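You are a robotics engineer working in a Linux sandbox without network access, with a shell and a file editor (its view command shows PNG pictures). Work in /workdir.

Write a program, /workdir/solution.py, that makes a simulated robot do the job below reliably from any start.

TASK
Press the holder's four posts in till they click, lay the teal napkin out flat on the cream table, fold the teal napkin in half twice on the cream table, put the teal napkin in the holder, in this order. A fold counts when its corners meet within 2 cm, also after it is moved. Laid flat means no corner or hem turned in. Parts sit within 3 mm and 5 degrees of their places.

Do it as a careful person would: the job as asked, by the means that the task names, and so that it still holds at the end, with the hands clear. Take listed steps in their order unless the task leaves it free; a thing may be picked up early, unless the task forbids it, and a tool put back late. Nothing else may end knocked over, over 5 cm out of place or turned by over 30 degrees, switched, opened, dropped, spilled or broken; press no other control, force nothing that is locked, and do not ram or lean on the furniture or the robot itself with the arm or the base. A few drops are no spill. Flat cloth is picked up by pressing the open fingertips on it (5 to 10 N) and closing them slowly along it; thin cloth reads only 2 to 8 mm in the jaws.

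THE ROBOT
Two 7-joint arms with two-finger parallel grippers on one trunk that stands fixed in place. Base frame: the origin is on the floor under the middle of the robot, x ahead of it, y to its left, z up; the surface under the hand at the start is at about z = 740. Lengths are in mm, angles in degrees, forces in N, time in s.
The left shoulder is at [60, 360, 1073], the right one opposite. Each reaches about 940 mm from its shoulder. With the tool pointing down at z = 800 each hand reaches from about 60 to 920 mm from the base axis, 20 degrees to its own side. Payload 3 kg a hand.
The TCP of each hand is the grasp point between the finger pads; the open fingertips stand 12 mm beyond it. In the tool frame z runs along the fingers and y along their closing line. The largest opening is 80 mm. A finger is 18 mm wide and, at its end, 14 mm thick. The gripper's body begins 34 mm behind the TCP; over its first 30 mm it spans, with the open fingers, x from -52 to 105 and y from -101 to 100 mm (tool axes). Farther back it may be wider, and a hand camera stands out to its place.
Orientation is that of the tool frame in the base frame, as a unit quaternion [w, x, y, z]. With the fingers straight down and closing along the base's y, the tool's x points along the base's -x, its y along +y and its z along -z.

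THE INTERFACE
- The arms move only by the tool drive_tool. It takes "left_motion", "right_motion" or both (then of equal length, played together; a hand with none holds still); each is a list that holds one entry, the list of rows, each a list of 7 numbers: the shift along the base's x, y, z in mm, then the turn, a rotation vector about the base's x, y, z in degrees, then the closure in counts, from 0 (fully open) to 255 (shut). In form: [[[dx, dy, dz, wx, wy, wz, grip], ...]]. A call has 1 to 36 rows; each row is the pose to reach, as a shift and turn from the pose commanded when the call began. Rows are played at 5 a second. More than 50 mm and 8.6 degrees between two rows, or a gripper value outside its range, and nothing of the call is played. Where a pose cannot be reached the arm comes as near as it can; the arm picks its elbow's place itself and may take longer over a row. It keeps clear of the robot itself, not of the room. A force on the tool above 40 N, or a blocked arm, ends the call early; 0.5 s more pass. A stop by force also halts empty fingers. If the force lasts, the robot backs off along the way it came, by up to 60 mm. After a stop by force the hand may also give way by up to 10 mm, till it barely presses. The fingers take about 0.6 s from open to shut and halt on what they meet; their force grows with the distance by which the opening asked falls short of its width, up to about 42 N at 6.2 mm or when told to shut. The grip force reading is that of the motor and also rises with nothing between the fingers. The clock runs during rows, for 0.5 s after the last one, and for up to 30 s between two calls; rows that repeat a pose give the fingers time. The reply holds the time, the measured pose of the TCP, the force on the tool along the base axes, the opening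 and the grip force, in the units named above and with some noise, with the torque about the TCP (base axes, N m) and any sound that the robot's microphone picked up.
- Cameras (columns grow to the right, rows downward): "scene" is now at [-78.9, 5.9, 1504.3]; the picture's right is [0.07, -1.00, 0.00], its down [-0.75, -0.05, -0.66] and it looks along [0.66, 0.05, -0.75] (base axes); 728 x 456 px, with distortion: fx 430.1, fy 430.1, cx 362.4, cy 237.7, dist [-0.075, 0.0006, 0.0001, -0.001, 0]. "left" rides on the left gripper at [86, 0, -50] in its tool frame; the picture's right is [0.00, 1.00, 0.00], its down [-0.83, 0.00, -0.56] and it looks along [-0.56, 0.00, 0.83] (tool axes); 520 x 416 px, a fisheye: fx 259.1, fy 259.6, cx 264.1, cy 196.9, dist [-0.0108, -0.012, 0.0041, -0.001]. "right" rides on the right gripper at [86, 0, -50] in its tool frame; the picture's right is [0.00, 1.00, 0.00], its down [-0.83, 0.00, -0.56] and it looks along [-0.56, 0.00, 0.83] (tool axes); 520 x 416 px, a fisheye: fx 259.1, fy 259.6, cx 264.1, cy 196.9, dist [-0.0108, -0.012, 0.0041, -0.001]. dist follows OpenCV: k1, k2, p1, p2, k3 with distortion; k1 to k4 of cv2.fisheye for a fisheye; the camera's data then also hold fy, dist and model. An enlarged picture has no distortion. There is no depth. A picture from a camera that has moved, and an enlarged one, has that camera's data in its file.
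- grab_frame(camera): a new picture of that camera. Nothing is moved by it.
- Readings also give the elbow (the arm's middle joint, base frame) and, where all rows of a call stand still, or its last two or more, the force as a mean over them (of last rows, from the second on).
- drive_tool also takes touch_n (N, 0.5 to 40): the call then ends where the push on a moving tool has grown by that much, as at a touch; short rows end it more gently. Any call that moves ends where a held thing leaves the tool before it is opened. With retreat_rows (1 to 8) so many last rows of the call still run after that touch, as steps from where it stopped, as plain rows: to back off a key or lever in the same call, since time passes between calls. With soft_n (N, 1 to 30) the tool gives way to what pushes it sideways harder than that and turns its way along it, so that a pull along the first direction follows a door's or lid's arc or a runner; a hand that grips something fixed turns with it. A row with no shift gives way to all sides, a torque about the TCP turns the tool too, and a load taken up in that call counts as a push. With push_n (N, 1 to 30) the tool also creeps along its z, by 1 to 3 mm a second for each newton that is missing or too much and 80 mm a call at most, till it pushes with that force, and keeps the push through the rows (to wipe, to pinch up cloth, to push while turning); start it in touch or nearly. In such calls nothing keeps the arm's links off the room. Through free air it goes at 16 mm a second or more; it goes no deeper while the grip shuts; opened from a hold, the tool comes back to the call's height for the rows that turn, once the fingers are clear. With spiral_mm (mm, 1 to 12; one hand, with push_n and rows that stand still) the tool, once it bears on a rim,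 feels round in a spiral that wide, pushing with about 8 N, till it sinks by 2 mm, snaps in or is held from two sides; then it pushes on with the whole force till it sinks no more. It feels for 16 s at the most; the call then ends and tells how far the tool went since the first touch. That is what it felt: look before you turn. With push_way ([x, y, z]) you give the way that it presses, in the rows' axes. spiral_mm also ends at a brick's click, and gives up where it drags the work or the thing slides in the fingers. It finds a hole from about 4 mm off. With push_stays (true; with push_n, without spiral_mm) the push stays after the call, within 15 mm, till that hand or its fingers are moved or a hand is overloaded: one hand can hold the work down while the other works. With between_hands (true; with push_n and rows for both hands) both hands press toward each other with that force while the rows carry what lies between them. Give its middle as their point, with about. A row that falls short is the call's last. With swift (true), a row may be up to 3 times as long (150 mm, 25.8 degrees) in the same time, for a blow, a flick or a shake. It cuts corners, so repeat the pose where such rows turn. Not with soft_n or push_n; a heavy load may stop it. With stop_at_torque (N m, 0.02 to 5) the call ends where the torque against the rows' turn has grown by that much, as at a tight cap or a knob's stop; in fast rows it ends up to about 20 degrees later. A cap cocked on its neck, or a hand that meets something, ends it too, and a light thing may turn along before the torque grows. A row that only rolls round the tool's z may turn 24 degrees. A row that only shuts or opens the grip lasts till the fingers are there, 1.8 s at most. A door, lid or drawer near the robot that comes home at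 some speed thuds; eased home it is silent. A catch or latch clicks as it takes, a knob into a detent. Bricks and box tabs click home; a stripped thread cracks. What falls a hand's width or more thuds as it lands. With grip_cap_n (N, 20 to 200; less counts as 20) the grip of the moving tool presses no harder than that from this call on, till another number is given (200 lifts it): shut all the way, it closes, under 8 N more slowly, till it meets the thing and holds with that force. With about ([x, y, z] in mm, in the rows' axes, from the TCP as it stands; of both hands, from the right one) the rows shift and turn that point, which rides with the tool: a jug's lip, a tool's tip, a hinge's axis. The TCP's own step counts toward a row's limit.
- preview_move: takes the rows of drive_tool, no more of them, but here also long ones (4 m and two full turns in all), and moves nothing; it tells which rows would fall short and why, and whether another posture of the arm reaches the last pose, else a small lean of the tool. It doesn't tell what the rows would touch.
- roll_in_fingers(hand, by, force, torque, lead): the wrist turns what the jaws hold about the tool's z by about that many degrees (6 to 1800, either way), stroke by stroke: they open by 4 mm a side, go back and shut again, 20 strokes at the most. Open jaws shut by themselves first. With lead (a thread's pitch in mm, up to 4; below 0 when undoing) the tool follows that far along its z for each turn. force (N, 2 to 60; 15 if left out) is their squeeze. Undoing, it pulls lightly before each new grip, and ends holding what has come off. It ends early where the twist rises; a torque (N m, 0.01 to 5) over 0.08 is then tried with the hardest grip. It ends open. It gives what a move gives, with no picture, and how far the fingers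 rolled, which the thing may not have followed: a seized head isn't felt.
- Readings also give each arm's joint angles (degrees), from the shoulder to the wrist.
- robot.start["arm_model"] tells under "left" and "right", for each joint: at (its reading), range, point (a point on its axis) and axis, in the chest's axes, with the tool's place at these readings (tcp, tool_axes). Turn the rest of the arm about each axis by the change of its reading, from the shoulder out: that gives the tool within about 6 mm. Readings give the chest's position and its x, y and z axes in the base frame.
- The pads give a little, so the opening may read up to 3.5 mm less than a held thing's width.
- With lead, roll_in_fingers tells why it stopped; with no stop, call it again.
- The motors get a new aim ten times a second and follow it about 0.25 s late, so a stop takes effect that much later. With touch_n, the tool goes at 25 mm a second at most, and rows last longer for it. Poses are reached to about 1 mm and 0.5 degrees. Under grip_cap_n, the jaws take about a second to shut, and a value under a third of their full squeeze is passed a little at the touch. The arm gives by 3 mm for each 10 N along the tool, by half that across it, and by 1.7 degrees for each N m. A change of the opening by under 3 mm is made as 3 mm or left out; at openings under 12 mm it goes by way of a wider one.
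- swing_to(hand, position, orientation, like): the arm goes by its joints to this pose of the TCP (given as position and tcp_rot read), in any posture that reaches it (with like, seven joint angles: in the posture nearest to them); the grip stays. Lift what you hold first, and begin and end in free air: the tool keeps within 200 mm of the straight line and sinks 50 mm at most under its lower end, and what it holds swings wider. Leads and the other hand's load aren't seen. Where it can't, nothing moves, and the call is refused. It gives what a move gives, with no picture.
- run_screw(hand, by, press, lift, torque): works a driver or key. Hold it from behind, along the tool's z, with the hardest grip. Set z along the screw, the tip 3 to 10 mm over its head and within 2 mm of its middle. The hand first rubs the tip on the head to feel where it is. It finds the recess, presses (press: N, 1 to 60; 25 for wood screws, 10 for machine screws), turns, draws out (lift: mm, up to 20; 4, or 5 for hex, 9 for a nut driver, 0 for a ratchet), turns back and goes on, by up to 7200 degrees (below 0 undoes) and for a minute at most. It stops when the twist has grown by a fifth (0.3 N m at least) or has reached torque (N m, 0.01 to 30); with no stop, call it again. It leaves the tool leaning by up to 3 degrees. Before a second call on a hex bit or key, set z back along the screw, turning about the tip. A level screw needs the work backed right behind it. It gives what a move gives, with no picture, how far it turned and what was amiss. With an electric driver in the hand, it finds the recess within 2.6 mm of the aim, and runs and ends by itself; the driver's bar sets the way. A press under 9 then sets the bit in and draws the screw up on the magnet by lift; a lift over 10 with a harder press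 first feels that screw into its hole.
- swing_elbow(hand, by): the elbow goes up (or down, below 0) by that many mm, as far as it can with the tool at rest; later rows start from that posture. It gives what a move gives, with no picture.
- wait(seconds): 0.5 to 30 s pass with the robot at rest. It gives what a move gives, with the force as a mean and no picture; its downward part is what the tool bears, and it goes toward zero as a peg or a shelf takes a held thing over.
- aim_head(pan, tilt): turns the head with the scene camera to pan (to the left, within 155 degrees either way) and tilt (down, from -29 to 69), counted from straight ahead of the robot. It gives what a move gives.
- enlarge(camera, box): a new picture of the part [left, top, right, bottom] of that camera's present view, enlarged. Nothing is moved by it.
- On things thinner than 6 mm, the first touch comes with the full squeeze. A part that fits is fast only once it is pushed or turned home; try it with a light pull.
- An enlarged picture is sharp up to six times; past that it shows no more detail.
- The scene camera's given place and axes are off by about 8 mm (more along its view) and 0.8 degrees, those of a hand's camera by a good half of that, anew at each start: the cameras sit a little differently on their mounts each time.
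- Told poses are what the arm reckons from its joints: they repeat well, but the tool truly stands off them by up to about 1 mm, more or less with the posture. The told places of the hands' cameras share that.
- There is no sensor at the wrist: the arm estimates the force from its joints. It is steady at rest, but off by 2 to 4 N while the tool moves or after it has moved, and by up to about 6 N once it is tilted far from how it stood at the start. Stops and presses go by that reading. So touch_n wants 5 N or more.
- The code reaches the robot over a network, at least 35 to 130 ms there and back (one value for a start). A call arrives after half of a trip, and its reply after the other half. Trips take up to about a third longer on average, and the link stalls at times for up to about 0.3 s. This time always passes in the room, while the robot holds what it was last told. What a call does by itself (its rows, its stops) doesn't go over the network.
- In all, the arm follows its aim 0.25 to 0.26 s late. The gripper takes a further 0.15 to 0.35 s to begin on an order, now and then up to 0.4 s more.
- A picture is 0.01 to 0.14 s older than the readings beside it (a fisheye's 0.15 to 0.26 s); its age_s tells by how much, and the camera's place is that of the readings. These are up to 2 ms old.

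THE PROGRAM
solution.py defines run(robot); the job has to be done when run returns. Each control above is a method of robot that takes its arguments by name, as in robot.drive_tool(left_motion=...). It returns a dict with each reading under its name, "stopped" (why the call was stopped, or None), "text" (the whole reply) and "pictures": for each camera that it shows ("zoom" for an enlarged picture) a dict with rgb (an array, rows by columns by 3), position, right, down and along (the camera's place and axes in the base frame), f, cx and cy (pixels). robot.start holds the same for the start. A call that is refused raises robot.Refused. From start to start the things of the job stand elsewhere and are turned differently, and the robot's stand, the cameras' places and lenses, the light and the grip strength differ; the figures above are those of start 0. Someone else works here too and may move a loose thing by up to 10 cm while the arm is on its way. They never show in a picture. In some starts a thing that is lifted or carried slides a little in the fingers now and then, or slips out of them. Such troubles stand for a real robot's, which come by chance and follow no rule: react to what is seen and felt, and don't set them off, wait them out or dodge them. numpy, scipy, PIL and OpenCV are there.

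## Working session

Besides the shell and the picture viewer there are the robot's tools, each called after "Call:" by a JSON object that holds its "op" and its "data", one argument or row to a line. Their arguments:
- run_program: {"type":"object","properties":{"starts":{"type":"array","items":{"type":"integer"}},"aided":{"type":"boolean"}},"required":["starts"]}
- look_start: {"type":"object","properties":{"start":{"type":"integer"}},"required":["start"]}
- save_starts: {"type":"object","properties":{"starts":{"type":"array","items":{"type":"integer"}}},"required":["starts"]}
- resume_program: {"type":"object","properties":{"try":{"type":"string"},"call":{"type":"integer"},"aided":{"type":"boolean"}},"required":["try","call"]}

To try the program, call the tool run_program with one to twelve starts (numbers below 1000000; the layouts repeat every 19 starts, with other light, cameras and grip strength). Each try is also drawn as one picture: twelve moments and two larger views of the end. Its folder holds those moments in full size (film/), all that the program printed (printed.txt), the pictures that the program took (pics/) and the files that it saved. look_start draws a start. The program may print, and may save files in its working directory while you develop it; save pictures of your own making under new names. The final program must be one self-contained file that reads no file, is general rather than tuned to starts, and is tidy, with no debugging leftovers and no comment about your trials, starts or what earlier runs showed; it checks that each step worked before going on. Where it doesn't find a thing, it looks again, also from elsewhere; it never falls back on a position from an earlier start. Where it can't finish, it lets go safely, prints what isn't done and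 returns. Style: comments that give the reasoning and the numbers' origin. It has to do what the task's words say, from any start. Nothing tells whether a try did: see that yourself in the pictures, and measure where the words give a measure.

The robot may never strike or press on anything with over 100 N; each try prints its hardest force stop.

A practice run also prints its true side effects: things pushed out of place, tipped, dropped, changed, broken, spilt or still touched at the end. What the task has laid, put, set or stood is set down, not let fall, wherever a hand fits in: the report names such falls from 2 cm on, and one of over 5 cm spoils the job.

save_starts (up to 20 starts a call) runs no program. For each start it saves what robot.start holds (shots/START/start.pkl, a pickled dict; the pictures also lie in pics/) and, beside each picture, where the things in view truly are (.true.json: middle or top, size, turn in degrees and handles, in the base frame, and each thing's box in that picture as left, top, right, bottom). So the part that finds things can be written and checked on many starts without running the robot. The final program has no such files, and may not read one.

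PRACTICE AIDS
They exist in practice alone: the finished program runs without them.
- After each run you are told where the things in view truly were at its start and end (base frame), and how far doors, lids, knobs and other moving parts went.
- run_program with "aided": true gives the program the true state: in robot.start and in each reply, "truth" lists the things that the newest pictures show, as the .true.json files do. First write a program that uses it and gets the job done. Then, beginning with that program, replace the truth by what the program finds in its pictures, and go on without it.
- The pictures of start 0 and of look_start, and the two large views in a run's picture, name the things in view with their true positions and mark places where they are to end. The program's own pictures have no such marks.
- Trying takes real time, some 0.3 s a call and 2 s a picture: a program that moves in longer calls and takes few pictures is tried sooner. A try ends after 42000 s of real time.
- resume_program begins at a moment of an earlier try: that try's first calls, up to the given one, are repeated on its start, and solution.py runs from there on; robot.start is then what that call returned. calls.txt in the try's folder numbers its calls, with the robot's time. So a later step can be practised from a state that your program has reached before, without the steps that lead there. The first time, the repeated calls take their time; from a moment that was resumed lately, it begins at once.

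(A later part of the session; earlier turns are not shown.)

View /workdir/v/a.png

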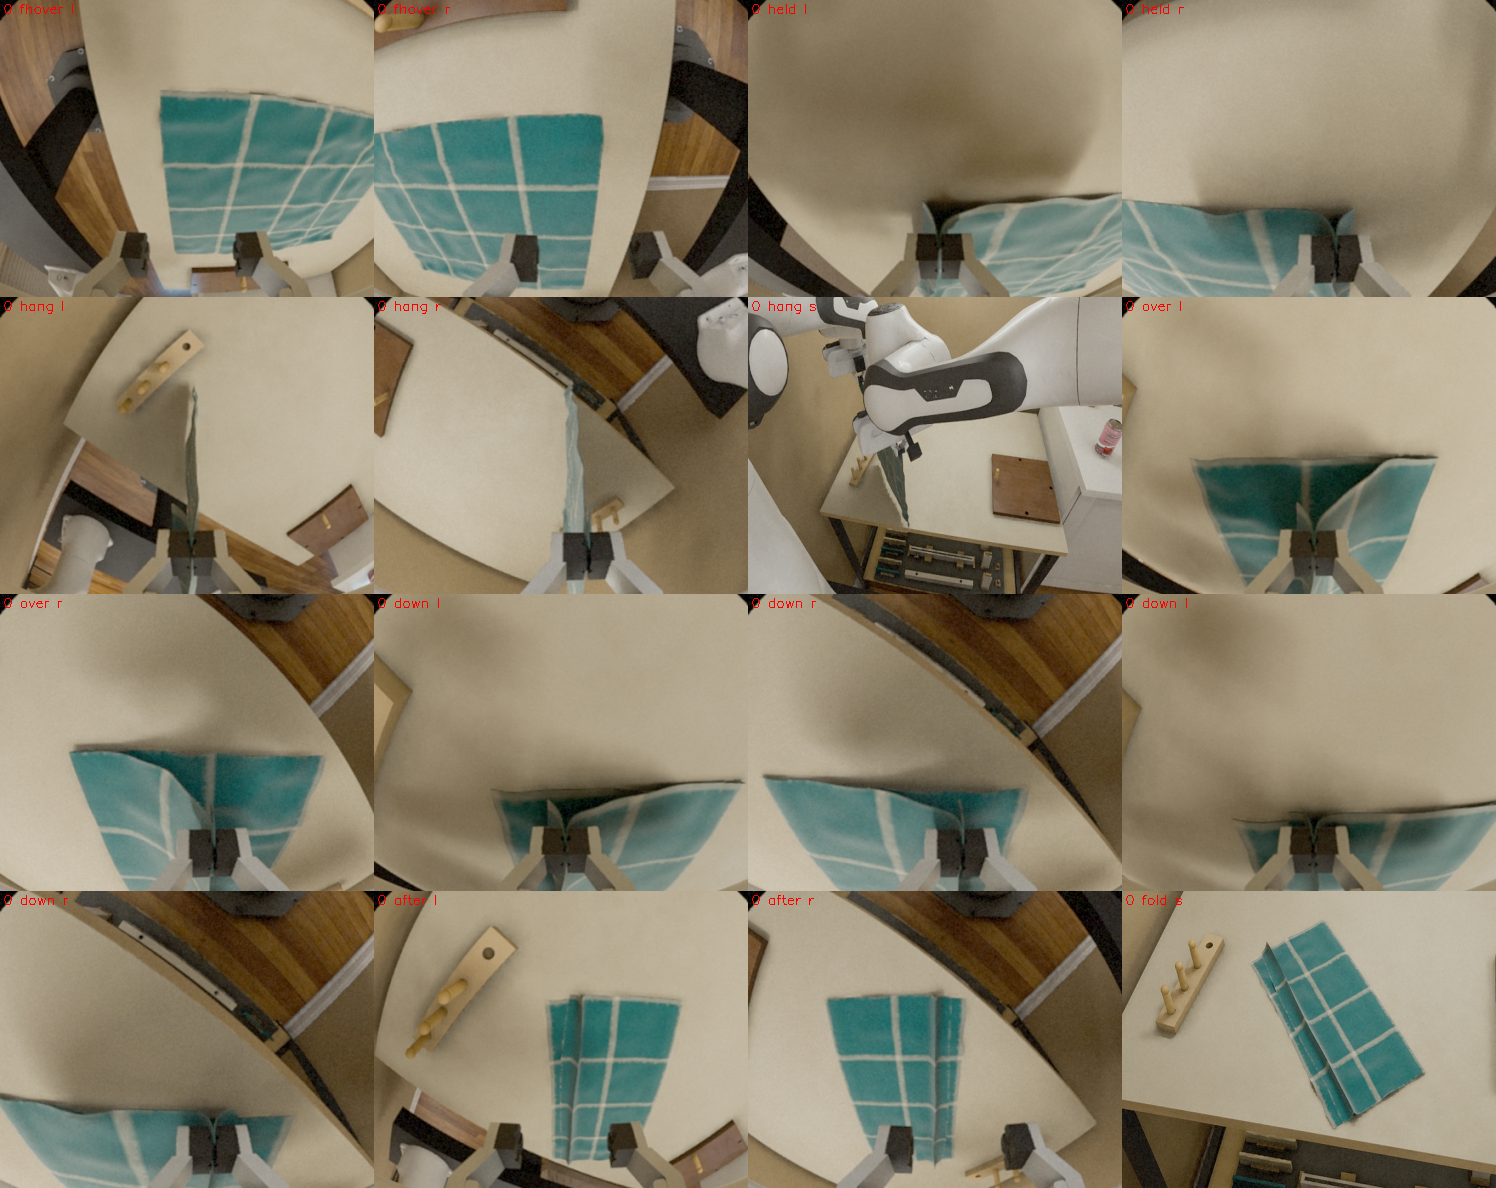

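```bash
cd /workdir && python /tmp/seq.py 055_start5,055_start1,055_start10,055_start6 after,fold 6 0.62
```

```text
(no output)
```

View /workdir/v/a.png

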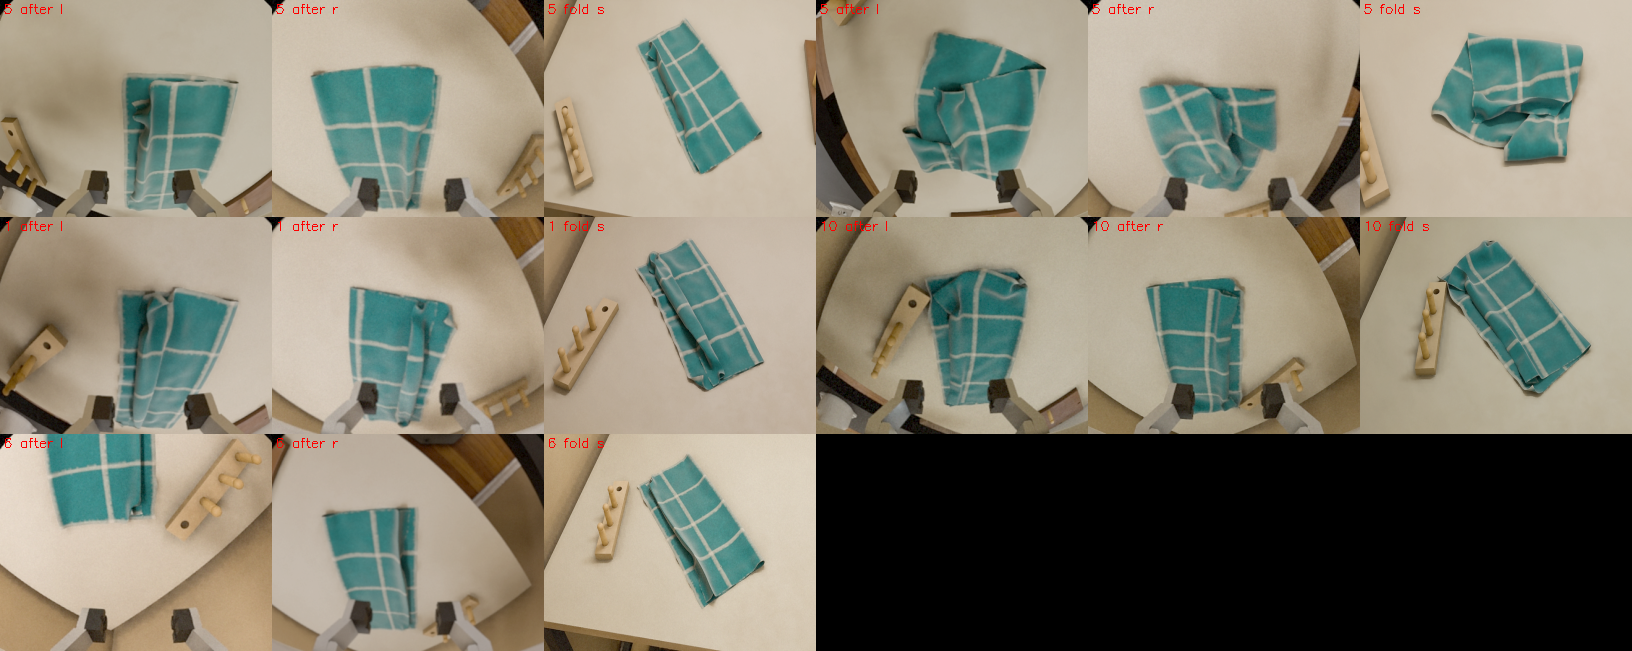

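```bash
cd /workdir && python - <<'EOF'
exec(open('/tmp/ed.py').read())
sub(C,'''        """Whether a hand may stand there: within reach, off the walls, and 3 mm off the rigid things."""
        return (reaches(hand, pose) and self.wall_gap(pose) > 0
''','''        """Whether a hand may stand there: within reach, its body off walls and table, and 3 mm off the rigid things."""
        return (reaches(hand, pose) and self.wall_gap(pose) > 0 and min(pose.p[2] + HAND_BODY @ pose.rot[2]) > TABLE_Z + 12
''')
sub(F,'''    def __init__(self, poses):
        places = [pose.p[:2] for pose in poses.values()]
        self.middle, self.gap = np.mean(places, 0), dist(places[0], places[-1])
        self.angle = wrap(angle_of(places[0] - places[-1]) - 90) if len(poses) == 2 else 0.0''','''    def __init__(self, poses, angle=0.0):
        places = [pose.p[:2] for pose in poses.values()]
        self.middle, self.gap = np.mean(places, 0), dist(places[0], places[-1])
        self.angle = wrap(angle_of(places[0] - places[-1]) - 90) if len(poses) == 2 else angle''')
EOF
cat > src/z23.py <<'EOF'
def tc(n,cam='left'):
    n.rig.look(cam); C=corners(n.rig)
    if C is None: n.rig.look('scene'); C=corners(n.rig)
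    return C
def kp(n,tag):
    for h in n.hands.pinches: keep(n.room,tag,n.rig.look(h),h); SAVED[-1]['poses']={k:(p.p,p.yaw,p.lean) for k,p in n.hands.poses().items()}
    return corners(n.rig)
def s_way(hold,hem,angle,L):
    ahead=heading(angle); R=L-191
    for lead in (90,60,35,10):
        start=hem-lead*ahead
        if start[0]>NEAREST_X and hold.poses(start,TOUCH_Z+L+35,angle): break
    marks=[(-lead,L+10),(25,L-45)]+[(187+R*math.cos(a),R*math.sin(a)) for a in np.radians([70,90,110,130,150])]+[(8,55),(4,9)]
    return hold.lift_way(start,TOUCH_Z+L+35,angle)+[hold.poses(hem+s*ahead,TOUCH_Z+z,angle) for s,z in marks]
def errs(tag,C,pairs,angle):
    F=np.array([at(heading(angle),0),at(heading(angle+90),0),UP])
    log('ERR',tag,[(F@(C[i]-C[j])).round().astype(int).tolist() for i,j in pairs],'max',round(max(dist(p,q) for p in C for q in C)))
def fold1(n,hem,foot=5.,inset=4.,iron=4,over=8.,stroke=True):
    H,rig=n.hands,n.rig; C=tc(n,'scene')[:,:2]; s=np.argsort(C[:,0]); N=sorted(s[:2],key=lambda k:-C[k,1]); Fa=sorted(s[2:],key=lambda k:-C[k,1])
    a=unit(C[N[0]]-C[N[1]]); ah=-left_of(a); jaws=44.
    P={h:Pinch(C[k]+inset*ah-SIDE[h]*(jaws/2+foot)*a,angle_of(ah),jaws,-SIDE[h]*jaws/2*a) for h,k in zip(HANDS,N)}
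    route=lambda hold:s_way(hold,hem,0.,374-inset)
    poses=H.plan(P,route); log('FOLD1',foot,inset,iron,'t',rig.now['time_s'])
    if poses is None or not H.hover(P,poses): log('no plan',poses); return None
    kp(n,'fhover')
    if not H.pinch(poses): H.let_go(); return None
    H.carry(route(Hold(H.poses()))[:5],180); H.draw_taut(Hold(H.poses()).gap+20,4.)
    H.carry(route(Hold(H.poses()))[5:-1],140); C=kp(n,'over'); hold=Hold(H.poses())
    A,B=C[Fa][:,:2]; a=unit(A-B); ah=-left_of(a); mid=(A+B)/2+inset*ah
    log('  over',C.astype(int).tolist(),'corr',(mid-hem).round(),round(angle_of(ah),1),'gap',round(hold.gap))
    H.carry([hold.poses(mid+2*ah,TOUCH_Z+30,angle_of(ah)),hold.poses(mid,TOUCH_Z+8,angle_of(ah))],50)
    pairs=list(zip(N,Fa)); errs('down',kp(n,'down'),pairs,0)
    sw={h:SIDE[h]*(jaws+over)/2*a for h in HANDS}
    if iron: H.press(iron,HANDS); H.work_jaws(jaws+over,sw,8,push_n=iron,push_way=STRAIGHT_DOWN); H.shift(40*UP,speed=60); H.shift(60*UP)
    else: H.work_jaws(jaws,{h:SIDE[h]*jaws/2*a for h in HANDS},6); H.shift(40*UP,speed=60); H.shift(60*UP)
    C=kp(n,'after'); errs('after',C,pairs,0)
    if stroke:
        st={h:Pose(at(C[k,:2]-SIDE[h]*75*a+12*ah,TOUCH_Z+6),p.yaw) for (h,p),k in zip(H.poses().items(),Fa)}
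        H.descend(st,0.); H.press(3,HANDS); H.work_jaws(0.,{h:SIDE[h]*70*a for h in HANDS},12,push_n=3,push_way=STRAIGHT_DOWN); H.shift(40*UP,speed=60); H.shift(60*UP)
        errs('stroked',kp(n,'after'),pairs,0)
    n.see('fold'); return pairs
def one(n,hand,edge,inward,off,jaws,inset,push,route):
    H=n.hands; P={hand:Pinch(edge+inset*inward+off*left_of(inward),angle_of(inward),jaws,push=push)}
    H.stances0=H.stances; H.stances=lambda h,p:[s for s in H.stances0(h,p) if abs(wrap(s[1].yaw-angle_of(inward)))<20]
    poses=H.plan(P,route); del H.stances
    if poses is None or not H.hover(P,poses): log('no plan',poses); return False
    kp(n,'fhover')
    if not H.pinch(poses): H.let_go(); return False
    return True
def fold2(n,pairs,hem,angle=0.,side=93.,jaws=56.,inset=5.,push=9,iron=4,over=16.):
    H,rig=n.hands,n.rig; C=tc(n,'scene')[:,:2]; hand='right'; free,held=map(list,pairs)
    A=C[held].mean(0); u=unit(C[free].mean(0)-A); a0=angle_of(u)
    route=lambda hold:s_way(Hold({hand:hold.poses(hold.middle,900,0)[hand]},a0),hem,angle,374-inset)
    log('FOLD2',side,jaws,inset,iron,'t',rig.now['time_s'])
    if not one(n,hand,A,u,-side,jaws,inset,push,route): return False
    way=s_way(Hold(H.poses(),a0),hem,angle,374-inset); H.carry(way[:5],150,rest=4); C=kp(n,'hang'); keep(n.room,'hang',rig.look('scene'))
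    log(' hang',rig.width(hand),(C-rig.pose(hand).p).astype(int).tolist())
    H.carry(way[5:-1],120); C=kp(n,'over'); hold=Hold(H.poses(),angle); ah=heading(angle); a=left_of(ah)
    mid=C[free].mean(0)[:2]+inset*ah-side*a
    log('  over',(C-rig.pose(hand).p).astype(int).tolist(),'corr',(mid-hem).round())
    H.carry([hold.poses(mid+2*ah,TOUCH_Z+30,angle),hold.poses(mid,TOUCH_Z+11,angle)],40)
    pr=[(held[0],free[0]),(held[1],free[0]),(free[1],free[0])]; errs('down',kp(n,'down'),pr,angle)
    if iron: H.press(iron,[hand]); H.work_jaws(min(80,jaws+over),{hand:np.zeros(2)},8,push_n=iron,push_way=STRAIGHT_DOWN)
    else: H.work_jaws(jaws,{hand:np.zeros(2)},6)
    H.shift(40*UP,speed=60); H.shift(60*UP); errs('after',kp(n,'after'),pr,angle)
    n.see('fold'); return True
def run(robot):
    room=Room(robot); restore(room); n=Napkin(room); rig=room.rig; n.see('s0')
    pairs=fold1(n,np.array([490.,room.lane]))
    if pairs: fold2(n,pairs,np.array([470.,room.lane-30]))
EOF
python /tmp/at.py 055_start0 s0b; grep -n "" runs/055_start0/calls.txt | sed -n 245,256p | cut -c1-150; cat src/build.py
```

```text
237 433.5 s enlarge | open 0.96 top 755 hems 348 369 374 370 diag 516 518
245:245 445.3 s drive_tool
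246:246 446.8 s drive_tool
247:247 449.4 s drive_tool
248:248 450.3 s drive_tool
249:249 450.4 s grab_frame
250:250 450.4 s grab_frame
251:251 454.6 s drive_tool
252:252 456.2 s drive_tool
253:253 456.9 s drive_tool
254:254 457.0 s grab_frame
255:255 457.0 s grab_frame
256:256 457.1 s grab_frame
import sys,glob,re
# usage: build.py main_file [final]
parts=sorted(glob.glob('/workdir/src/[a-y]_*.py'))+[f'/workdir/src/{sys.argv[1]}']
final='final' in sys.argv
if not final: parts.insert(-1,'/workdir/src/zdev.py')
out=[]
for p in parts:
    t=open(p).read()
    if final:
        t=re.sub(r'(?ms)^[ ]*# DEV<\n.*?^[ ]*# DEV>\n','',t)
        t=''.join(l for l in t.splitlines(True) if '# DEV' not in l)
    out.append(t.strip('\n')+'\n')
st=[a[6:] for a in sys.argv if a.startswith('state=')]
if st:
    import base64; out.append('STATE=%r\n'%base64.b64encode(open(f'/workdir/runs/{st[0]}/state.pkl','rb').read()))
src='\n\n'.join(out)
src=re.sub(r'\n{4,}','\n\n\n',src)
compile(src,'solution.py','exec')
open('/workdir/solution.py','w').write(src)
print(len(src.splitlines()),'lines')
```

```bash
cd /workdir && python /tmp/at.py 055_start11 s0b; python src/build.py z23.py state=055_start11
```

```text
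211 349.5 s enlarge | open 0.97 top 755 hems 369 370 364 352 diag 525 504
2364 lines
```

Call:
{"op": "resume_program", "data": {
  "try": "055_start11",
  "call": 211,
  "aided": true
}}

```text
start 11: the program ran to its end; ended at 450 s after 66 calls; force stops 0; side effects: none; picture: runs/056_start11/film.png
truly, at the start (base frame, mm): napkin holder middle [669.0, -214.0, 749.0], turned -94.0 degrees; beech post middle [608.0, 372.0, 778.0], turned -101.0 degrees; beech post middle [657.0, 362.0, 778.0], turned -101.0 degrees; beech post middle [706.0, 352.0, 778.0], turned -101.0 degrees; beech post middle [755.0, 342.0, 778.0], turned -101.0 degrees; teal napkin middle [649.0, 181.0, 763.0], its own corners [[565.0, 176.0, 741.0], [666.0, 65.0, 741.0], [644.0, 150.0, 794.0], [603.0, 307.0, 741.0]], 20% lying open; cream table top [770.0, 20.0, 740.0], turned -90.0 degrees; holder top [669.0, -214.0, 758.0], turned -94.0 degrees; drilled block middle [682.0, 357.0, 749.0], turned -101.0 degrees
truly, at the end (base frame, mm): napkin holder middle [658.0, -333.0, 749.0], turned -92.0 degrees; beech post middle [608.0, 373.0, 778.0], turned -101.0 degrees; beech post middle [657.0, 363.0, 778.0], turned -101.0 degrees; beech post middle [706.0, 354.0, 778.0], turned -99.0 degrees; beech post middle [661.0, -211.0, 779.0], turned -120.0 degrees; teal napkin middle [559.0, 50.0, 751.0], its own corners [[396.0, 65.0, 742.0], [521.0, 132.0, 741.0], [513.0, 44.0, 743.0], [581.0, -11.0, 754.0]], 25% lying open; cream table top [770.0, 20.0, 740.0], turned -90.0 degrees; holder top [658.0, -333.0, 758.0], turned -92.0 degrees
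```

```bash
cd /workdir; r=$(ls -d runs/* | tail -1); cut -c1-300 $r/log.txt; python /tmp/seq.py $(basename $r) hang,over,down,after,fold 5 0.7
```

```text
SEE s0 [665.  76.   0.] 379 363 fill 0.937 cell 0.72 area 129 C 3 | open 0.97 top 755 hems 369 370 364 352 diag 525 504 z [742 752 741 741] t 350
FOLD1 5.0 4.0 4 t 349.5
  pinch <[479.1 236.  752. ] yaw 0 lean [0. 0.]> <[479.9 -80.  752. ] yaw 0 lean [0. 0.]> off [0.  0.4 1.5] [-0.4 -1.1  1.9] F [6.9 6. ] w [2.0, 1.8] t 363.6
  over [[529, 299, 741], [495, 244, 785], [494, -61, 778], [511, -70, 741]] corr [34. 28.] -2.8 gap 291
ERR down [[-3, -25, 1], [1, 26, 1]] max 370
ERR after [[-4, -3, 7], [-9, 4, 0]] max 378
ERR stroked [[-12, -3, 9], [-16, 6, 0]] max 376
SEE fold [601. 101.  86.] 371 182 fill 0.948 cell 0.0 area 64 C 0 | open 0.46 top 756 hems 15 367 17 376 diag 371 372 z [741 750 741 741] t 405
FOLD2 93.0 56.0 5.0 4 t 404.6
  pinch <[595.1 -76.5 752. ] yaw 87 lean [0. 0.]> off [1.2 0.9 2.5] F [10.1] w [10.8] t 421.7
 hang 10.0 [[4, -1, -430], [38, 51, -363], [-2, -24, -107], [3, -71, -218]]
  over [[-80, -13, -75], [39, 67, -66], [48, -12, -60], [107, -69, -50]] corr [ -8. -65.]
ERR down [[0, -88, 5], [67, -140, 12], [-123, -84, -1]] max 199
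ERR after [[-8, -88, 2], [60, -143, 13], [-125, -67, 1]] max 200
SEE fold [547.  67.  -7.] 237 172 fill 0.711 cell 0.0 area 29 C 1 | open 0.25 top 778 hems 142 88 88 200 diag 119 156 z [742 741 743 754] t 449
```

View /workdir/v/a.png

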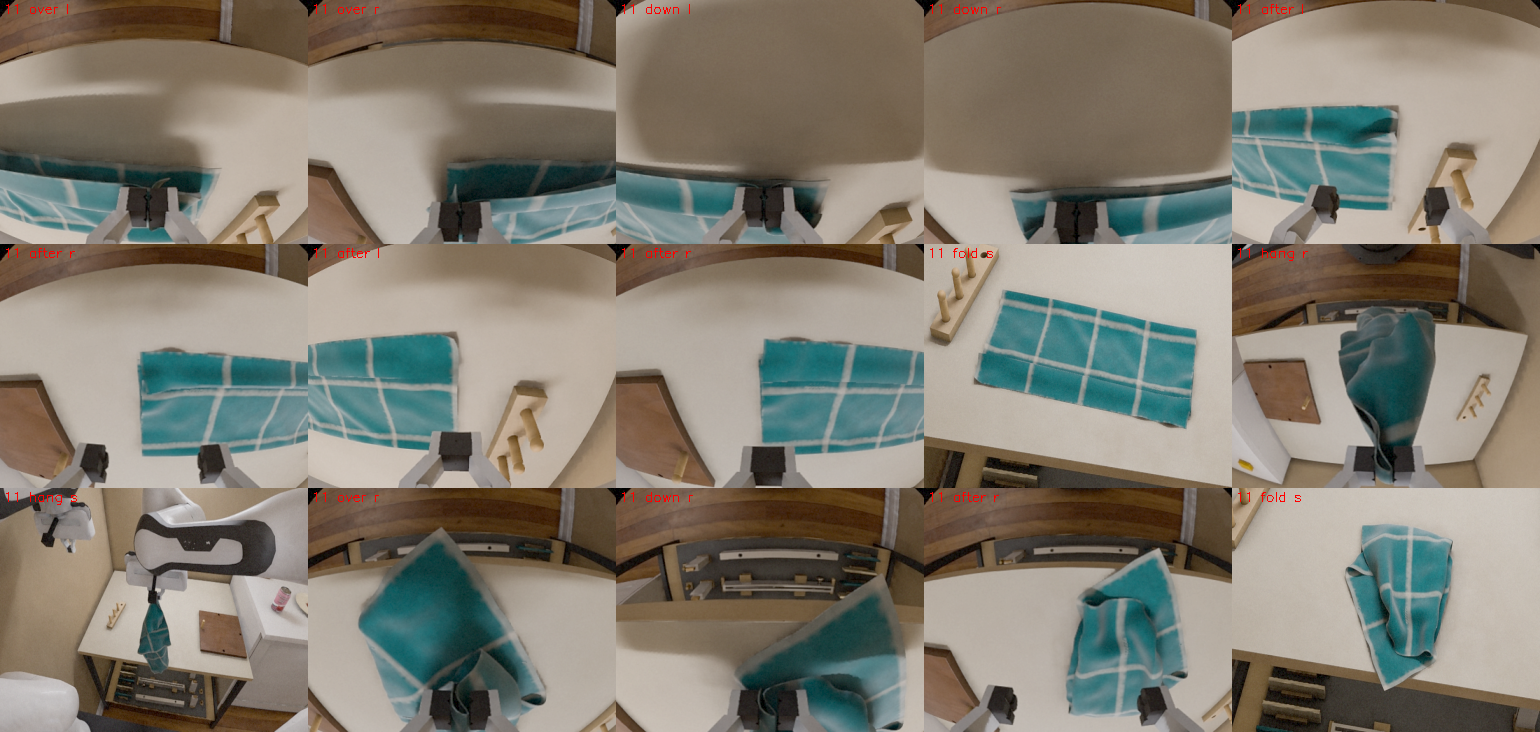

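```bash
cd /workdir; ls runs | tail -3; cat runs/056_start11/calls.txt | tail -40 | tr '\n' ';'
```

```text
055_start8
055_start9
056_start11
238 385.6 s grab_frame;239 387.5 s drive_tool;240 391.2 s drive_tool;241 392.7 s drive_tool;242 396.1 s drive_tool;243 397.6 s drive_tool;244 399.3 s drive_tool;245 399.4 s grab_frame;246 399.4 s grab_frame;247 400.8 s drive_tool;248 402.6 s swing_to;249 404.6 s swing_to;250 404.6 s grab_frame;251 404.8 s enlarge;252 404.9 s grab_frame;253 405.0 s preview_move;254 408.7 s drive_tool;255 408.8 s grab_frame;256 410.0 s drive_tool;257 413.7 s drive_tool;258 415.3 s drive_tool;259 420.8 s drive_tool;260 421.7 s drive_tool;261 427.1 s drive_tool;262 427.1 s grab_frame;263 427.2 s grab_frame;264 434.1 s drive_tool;265 434.2 s grab_frame;266 437.6 s drive_tool;267 437.6 s grab_frame;268 439.2 s drive_tool;269 440.7 s drive_tool;270 443.5 s drive_tool;271 445.0 s drive_tool;272 445.9 s drive_tool;273 446.1 s grab_frame;274 447.5 s drive_tool;275 449.4 s swing_to;276 449.4 s grab_frame;277 449.6 s enlarge;
```

```bash
cd /workdir && cat /tmp/sg.py | head -30; python - <<'EOF'
import re,glob,collections
W=collections.defaultdict(list)
for f in sorted(glob.glob('/workdir/runs/05[25]*/log.txt')):
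    kind=None; L=open(f).read().splitlines()
    for i,l in enumerate(L):
        if l.startswith(' move'): kind=l.split()[1]
        if 'centring' in l:
            nxt=next((x for x in L[i:] if x.startswith('SEE')),''); kind=nxt.split()[1] if nxt else None
        if l.startswith('  crease'): kind='crease'+l.split()[1]
        if l.startswith('SFOLD'): kind='sf'+l.split()[2]
        if l.startswith('  pinch'):
            W[kind]+=[float(x) for x in re.search(r' w \[(.*?)\]',l).group(1).split(',')]
for k,v in W.items(): print(k,len(v),sorted(collections.Counter(round(x) for x in v).items()))
EOF
```

```text
import sys,pickle,glob,numpy as np
for run in sys.argv[1:]:
    D=[d for d in pickle.load(open(f'/workdir/runs/{run}/seen.pkl','rb')) if d['camera']=='scene']
    for i,d in enumerate(D):
        if d['tag']=='fold_first':
            C0=np.array(D[i-1]['truth']['own_corners'])[:,:2]; C=np.array(d['truth']['own_corners'])[:,:2]
            far=np.argsort(-C0[:,0])[:2]; near=np.argsort(-C0[:,0])[2:]
            far=far[np.argsort(-C0[far,1])]; near=near[np.argsort(-C0[near,1])]
            def fr(C):
                u=C[near[0]]-C[near[1]]+C[far[0]]-C[far[1]]; u/=np.linalg.norm(u); return u,np.array([-u[1],u[0]])
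            u,out=fr(C); e=[C[f]-C[n] for f,n in zip(far,near)]
            u0,_=fr(C0); s=[round((C0[f]-C0[n])@u0) for f,n in zip(far,near)]
            n=np.linalg.norm; sg=1 if far[0]%2==0 else -1
            print(run[9:],i,'flat shear',[sg*x for x in s],'-> along',sg*round(e[0]@u),sg*round(e[1]@u),'across',round(e[0]@out),round(e[1]@out),'skew',sg*round((e[0]-e[1])@out),'diag',round(n(C0[0]-C0[2])),round(n(C0[1]-C0[3])),'far',far)
tips 418 [(0, 62), (1, 2), (2, 296), (3, 39), (4, 7), (5, 5), (6, 2), (7, 1), (8, 3), (9, 1)]
hem 232 [(0, 12), (2, 204), (3, 11), (4, 1), (7, 1), (8, 1), (11, 2)]
fold_first 40 [(2, 39), (11, 1)]
crease34.0 58 [(0, 5), (1, 1), (2, 41), (3, 9), (10, 1), (11, 1)]
fold_second 20 [(2, 2), (3, 15), (4, 2), (8, 1)]
crease44.0 10 [(2, 7), (3, 3)]
None 5 [(5, 2), (7, 2), (8, 1)]
sf44.0 14 [(2, 13), (3, 1)]
sf56.0 4 [(0, 1), (2, 2), (11, 1)]
```

```bash
cd /workdir && python - <<'EOF'
t=open('src/z23.py').read()
t=t[:t.index('def one(')]
t=t.replace("def s_way(hold,hem,angle,L):\n    ahead=heading(angle); R=L-191","def s_way(hold,hem,angle,L):\n    ahead=heading(angle); R=L-191; back=374-L")
t=t.replace("np.radians([70,90,110,130,150])]+[(8,55),(4,9)]","np.radians([76,95,114,133,150])]+[(back+4,50),(back,9)]")
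t=t.replace("def fold1(n,hem,foot=5.,inset=4.,iron=4,over=8.,stroke=True):","def fold1(n,hem,angle,foot=5.,inset=4.,iron=4,over=8.,stroke=False):")
t=t.replace("s_way(hold,hem,0.,374-inset)","s_way(hold,hem,angle,374-inset)").replace("pairs,0)","pairs,angle)")
t+='''def fold2(n,pairs,hem,angle=0.,jaws=72.,foot=10.,inset=12.,push=12,iron=4,over=6.,shrink=6.):
    H,rig=n.hands,n.rig; C=tc(n,'scene')[:,:2]; free,held=map(list,pairs)
    A=C[held].mean(0); u=unit(C[free].mean(0)-A); a=left_of(u); o=n.see('s1'); W=o.width+6
    P={h:Pinch(c+(jaws/2+foot)*u,angle_of(a),jaws,jaws/2*u,push=push) for h,c in (('left',A-inset*a),('right',A-(inset+158)*a))}
    back=jaws+foot; route=lambda hold:s_way(hold,hem,angle,374-back)
    poses=H.plan(P,route); log('FOLD2',jaws,foot,inset,push,iron,'t',rig.now['time_s'])
    if poses is None or not H.hover(P,poses): log('no plan',poses,P['left'].place,P['right'].place,{h:H.stances(h,p) for h,p in P.items()}); return None
    kp(n,'fhover'); held_=H.pinch(poses); C=kp(n,'held')
    if not held_: H.let_go(); return None
    way=route(Hold(H.poses())); H.carry(way[:5],170); C=kp(n,'hang')
    log(' hang',[rig.width(h) for h in HANDS],(C-rig.pose('left').p).astype(int).tolist())
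    H.carry(way[5:-1],130); C=kp(n,'over'); hold=Hold(H.poses()); ah=heading(angle); a=left_of(ah)
    mid=C[free].mean(0)[:2]+(back-shrink)*ah-(inset+hold.gap/2)*a
    log('  over',(C-rig.pose('left').p).astype(int).tolist(),'corr',(mid-hem-back*ah).round())
    H.carry([hold.poses(mid-3*ah,TOUCH_Z+30,angle),hold.poses(mid,TOUCH_Z+10,angle)],40)
    pr=[(held[0],free[0]),(held[1],free[0]),(free[1],free[0])]; errs('down',kp(n,'down'),pr,angle)
    if iron: H.press(iron,HANDS); j=min(80,jaws+over); H.work_jaws(j,dict.fromkeys(HANDS,-ah*j/2),10,push_n=iron,push_way=STRAIGHT_DOWN)
    else: H.work_jaws(jaws,dict.fromkeys(HANDS,-ah*jaws/2),6)
    H.shift(40*UP,speed=60); H.shift(60*UP); errs('after',kp(n,'after'),pr,angle)
    n.see('fold'); return True
'''
open('src/z23.py','w').write(t)
open('src/z24.py','w').write(t+'''def run(robot):
    room=Room(robot); restore(room); n=Napkin(room); rig=room.rig; n.see('s0')
    mid=np.array([max(630,n.near+215),room.lane-15])
    pairs=fold1(n,mid-70*heading(-50),-50.)
    if pairs: fold2(n,pairs,np.array([490.,room.lane+50]))
''')
EOF
python src/build.py z24.py state=055_start11; cat > /tmp/t9.py <<'EOF'
exec(open('/tmp/off.py').read())
exec(open('/workdir/src/z23.py').read(),m.__dict__)
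import itertools
for run in ['055_start11','055_start0','052_start2','052_start4']:
    r=room_for(run); n=m.Napkin(r); H=n.hands
    def plan(P,route):
        st={h:H.stances(h,p) for h,p in P.items()}
        if not all(st.values()): print('  no stance',st); return
        for opt in sorted(itertools.product(*st.values()),key=lambda o:o[0][0]+o[1][0]):
            poses={h:o[1] for h,o in zip(st,opt)}
            if not H.apart(poses.values()): continue
            way=route(m.Hold(poses))
            print('  ',[(round(p.yaw),round(p.tilt)) for p in poses.values()],' '.join('None' if w is None else str(round(np.linalg.norm(w['left'].lean)))+''.join('.' if r.clear(h,p,0) else h[0] for h,p in w.items()) for w in way))
    H.plan=plan; m.log=lambda *a:None; r.rig.now={'time_s':0}
    x=max(780,n.near+400)-355; print(run,round(n.near),round(r.lane),r.holder,r.block); hd=m.heading
    m.tc=lambda *a:np.array([[x,r.lane+184,0],[x,r.lane-184,0],[x+370,r.lane+184,0],[x+370,r.lane-184,0]])
    mid=np.array([max(630,n.near+215),r.lane-15]); m.fold1(n,mid-70*hd(-50),-50.)
    hem=mid-93*hd(-50); m.tc=lambda *a:np.array([m.at(hem+s*185*hd(40),0) for s in (1,1,-1,-1)])
    class O: width=180
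    n.see=lambda *a:O(); print(' second'); m.fold2(n,[(0,1),(2,3)],np.array([490.,r.lane+50]))
EOF
python /tmp/t9.py
```

```text
2360 lines
055_start11 427 86 [ 656.6 -333.1   -1.9] [682.6 357.  -12. ]
   [(0, 0), (0, 0)] 0.. 0.. 0.. 0.. 0.. 0.. 0.. 40.. 16.. 0.. 0.. 0.. 0.. 0..
   [(0, 0), (180, 0)] 0.. 0.. 0.. 0.. 0.. 0.. 0.. 40.. 16.. 0.. 0.. 0.. 0.. 0..
   [(-180, 0), (0, 0)] 0.. 0.. 0.. None None None None None None None None None None None
   [(-180, 0), (180, 0)] 0.. 0.. 0.. None None None None None None None None None None None
 second
   [(-50, 0), (130, 0)] 0.. 0.. 0.. 0.. 8.. 8.. 0.. 0.. 0.. 0.. 0.. 0.. 0.. 0..
055_start0 375 133 [ 603.2 -283.4   -0.7] [591.6 455.9  -7.8]
   [(0, -15), (0, 0)] 0.. 0.. 0.. 0.. 0.. 0.. 0.. 24.. 8.. 0.. 0.. 0.. 0.. 0..
   [(0, -15), (180, 0)] 0.. 0.. 0.. 0.. 0.. 0.. 0.. 24.. 8.. 0.. 0.. 0.. 0.. 0..
   [(-180, 12), (0, 0)] 0.. 0.. None None None None None None None None None None None None
   [(-180, 12), (180, 0)] 0.. 0.. None None None None None None None None None None None None
 second
   [(-50, 0), (130, 0)] 0.. 0.. 0.. 0.. 8.. 8.. 0.. 8.. 0.. 0.. 0.. 0.. 0.. 0..
052_start2 227 132 [ 455.6 -291.2    3.8] [552.  444.7  11.5]
   [(0, -15), (0, 0)] 0.. 0.. 0.. 0.. 0.. 0.. 0.. 24l. 8.. 0.. 0.. 0.. 0.. 0..
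   [(0, -15), (180, 0)] 0.. 0.. 0.. 0.. 0.. 0.. 0.. 24l. 8.. 0.. 0.. 0.. 0.. 0..
   [(-180, 12), (0, 0)] 0.. 0.. None None None None None None None None None None None None
   [(-180, 12), (180, 0)] 0.. 0.. None None None None None None None None None None None None
 second
   [(-50, 0), (130, 0)] 0.. 0.. 0.. 0.. 8.. 8.. 0.. 8.. 0.. 0.. 0.. 0.. 0.. 0..
052_start4 327 84 [ 578.7 -338.4    3.2] [540.5 347.5   2.6]
   [(0, -15), (0, 0)] 0.. 0.. 0.. 0.. 0.. 0.. 0.. 32.. 16.. 0.. 0.. 0.. 0.. 0..
   [(0, -15), (180, 0)] 0.. 0.. 0.. 0.. 0.. 0.. 0.. 32.. 16.. 0.. 0.. 0.. 0.. 0..
   [(-180, 12), (0, 0)] 0.. 0.. 0.. None None None None None None None None None None None
   [(-180, 12), (180, 0)] 0.. 0.. 0.. None None None None None None None None None None None
 second
   [(-50, 0), (130, 0)] 0.. 0.. 0.. 0.. 8.. 8.. 0.. 0.. 0.. 0.. 0.. 0.. 0.. 0..
```

Call:
{"op": "resume_program", "data": {
  "try": "055_start11",
  "call": 211,
  "aided": true
}}

```text
start 11: the program ran to its end; ended at 397 s after 38 calls; force stops 0; side effects: none; picture: runs/057_start11/film.png
truly, at the start (base frame, mm): napkin holder middle [669.0, -214.0, 749.0], turned -94.0 degrees; beech post middle [608.0, 372.0, 778.0], turned -101.0 degrees; beech post middle [657.0, 362.0, 778.0], turned -101.0 degrees; beech post middle [706.0, 352.0, 778.0], turned -101.0 degrees; beech post middle [755.0, 342.0, 778.0], turned -101.0 degrees; teal napkin middle [649.0, 181.0, 763.0], its own corners [[565.0, 176.0, 741.0], [666.0, 65.0, 741.0], [644.0, 150.0, 794.0], [603.0, 307.0, 741.0]], 20% lying open; cream table top [770.0, 20.0, 740.0], turned -90.0 degrees; holder top [669.0, -214.0, 758.0], turned -94.0 degrees; drilled block middle [682.0, 357.0, 749.0], turned -101.0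 degrees
truly, at the end (base frame, mm): napkin holder middle [658.0, -333.0, 749.0], turned -92.0 degrees; beech post middle [608.0, 373.0, 778.0], turned -101.0 degrees; beech post middle [657.0, 363.0, 778.0], turned -101.0 degrees; beech post middle [706.0, 354.0, 778.0], turned -99.0 degrees; beech post middle [661.0, -211.0, 779.0], turned -120.0 degrees; teal napkin middle [684.0, 66.0, 743.0], its own corners [[801.0, 226.0, 741.0], [795.0, 229.0, 750.0], [497.0, 8.0, 742.0], [495.0, 5.0, 741.0]], 42% lying open; cream table top [770.0, 20.0, 740.0], turned -90.0 degrees; holder top [658.0, -333.0, 758.0], turned -92.0 degrees
```

```bash
cd /workdir; r=$(ls -d runs/* | tail -1); cut -c1-300 $r/log.txt; python /tmp/seq.py $(basename $r) held,hang,over,down,after,fold 6 0.6
```

```text
SEE s0 [665.  76.   0.] 379 363 fill 0.936 cell 0.74 area 129 C 3 | open 0.97 top 755 hems 369 370 364 352 diag 525 504 z [742 752 741 741] t 350
FOLD1 5.0 4.0 4 t 349.5
  pinch <[479.1 236.  752. ] yaw 0 lean [0. 0.]> <[479.9 -80.  752. ] yaw 0 lean [0. 0.]> off [0.3 0.3 1.4] [0.2 0.8 1.8] F [6.5 7.2] w [2.0, 1.8] t 366.6
  over [[795, 225, 741], [722, 224, 784], [484, 27, 773], [499, 4, 741]] corr [ 52. -14.] -53.3 gap 290
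ERR down [[-4, -27, 3], [2, 27, 1]] max 371
ERR after [[-6, -3, 9], [-1, 3, 1]] max 377
SEE fold [697.  55.  35.] 382 159 fill 0.918 cell 0.0 area 56 C 0 | open 0.42 top 762 hems 11 371 4 377 diag 374 375 z [741 750 742 741] t 396
SEE s1 [697.  55.  35.] 382 159 fill 0.918 cell 0.0 area 56 C 0 | open 0.42 top 762 hems 11 371 4 377 diag 374 375 z [741 750 742 741] t 396
      preview left hand would fall short: row 4 (row 4: the arm would meet the other arm; short by 17.0 mm and 0.0 degrees; another posture of the arm reaches the last pose)
FOLD2 72.0 10.0 12.0 12 4 t 396.2
no plan None [540.2  24. ] [ 633.5 -103.5] {'left': [(1.8821964924498318, <[540.2  24.  752. ] yaw -54 lean [ 0. -0.]>)], 'right': [(7.789790877081984, <[ 633.5 -103.5  752. ] yaw -54 lean [ 0. -0.]>), (10.210209122918016, <[ 633.5 -103.5  752. ] yaw 126 lean [-0.  0.]>)]}
```

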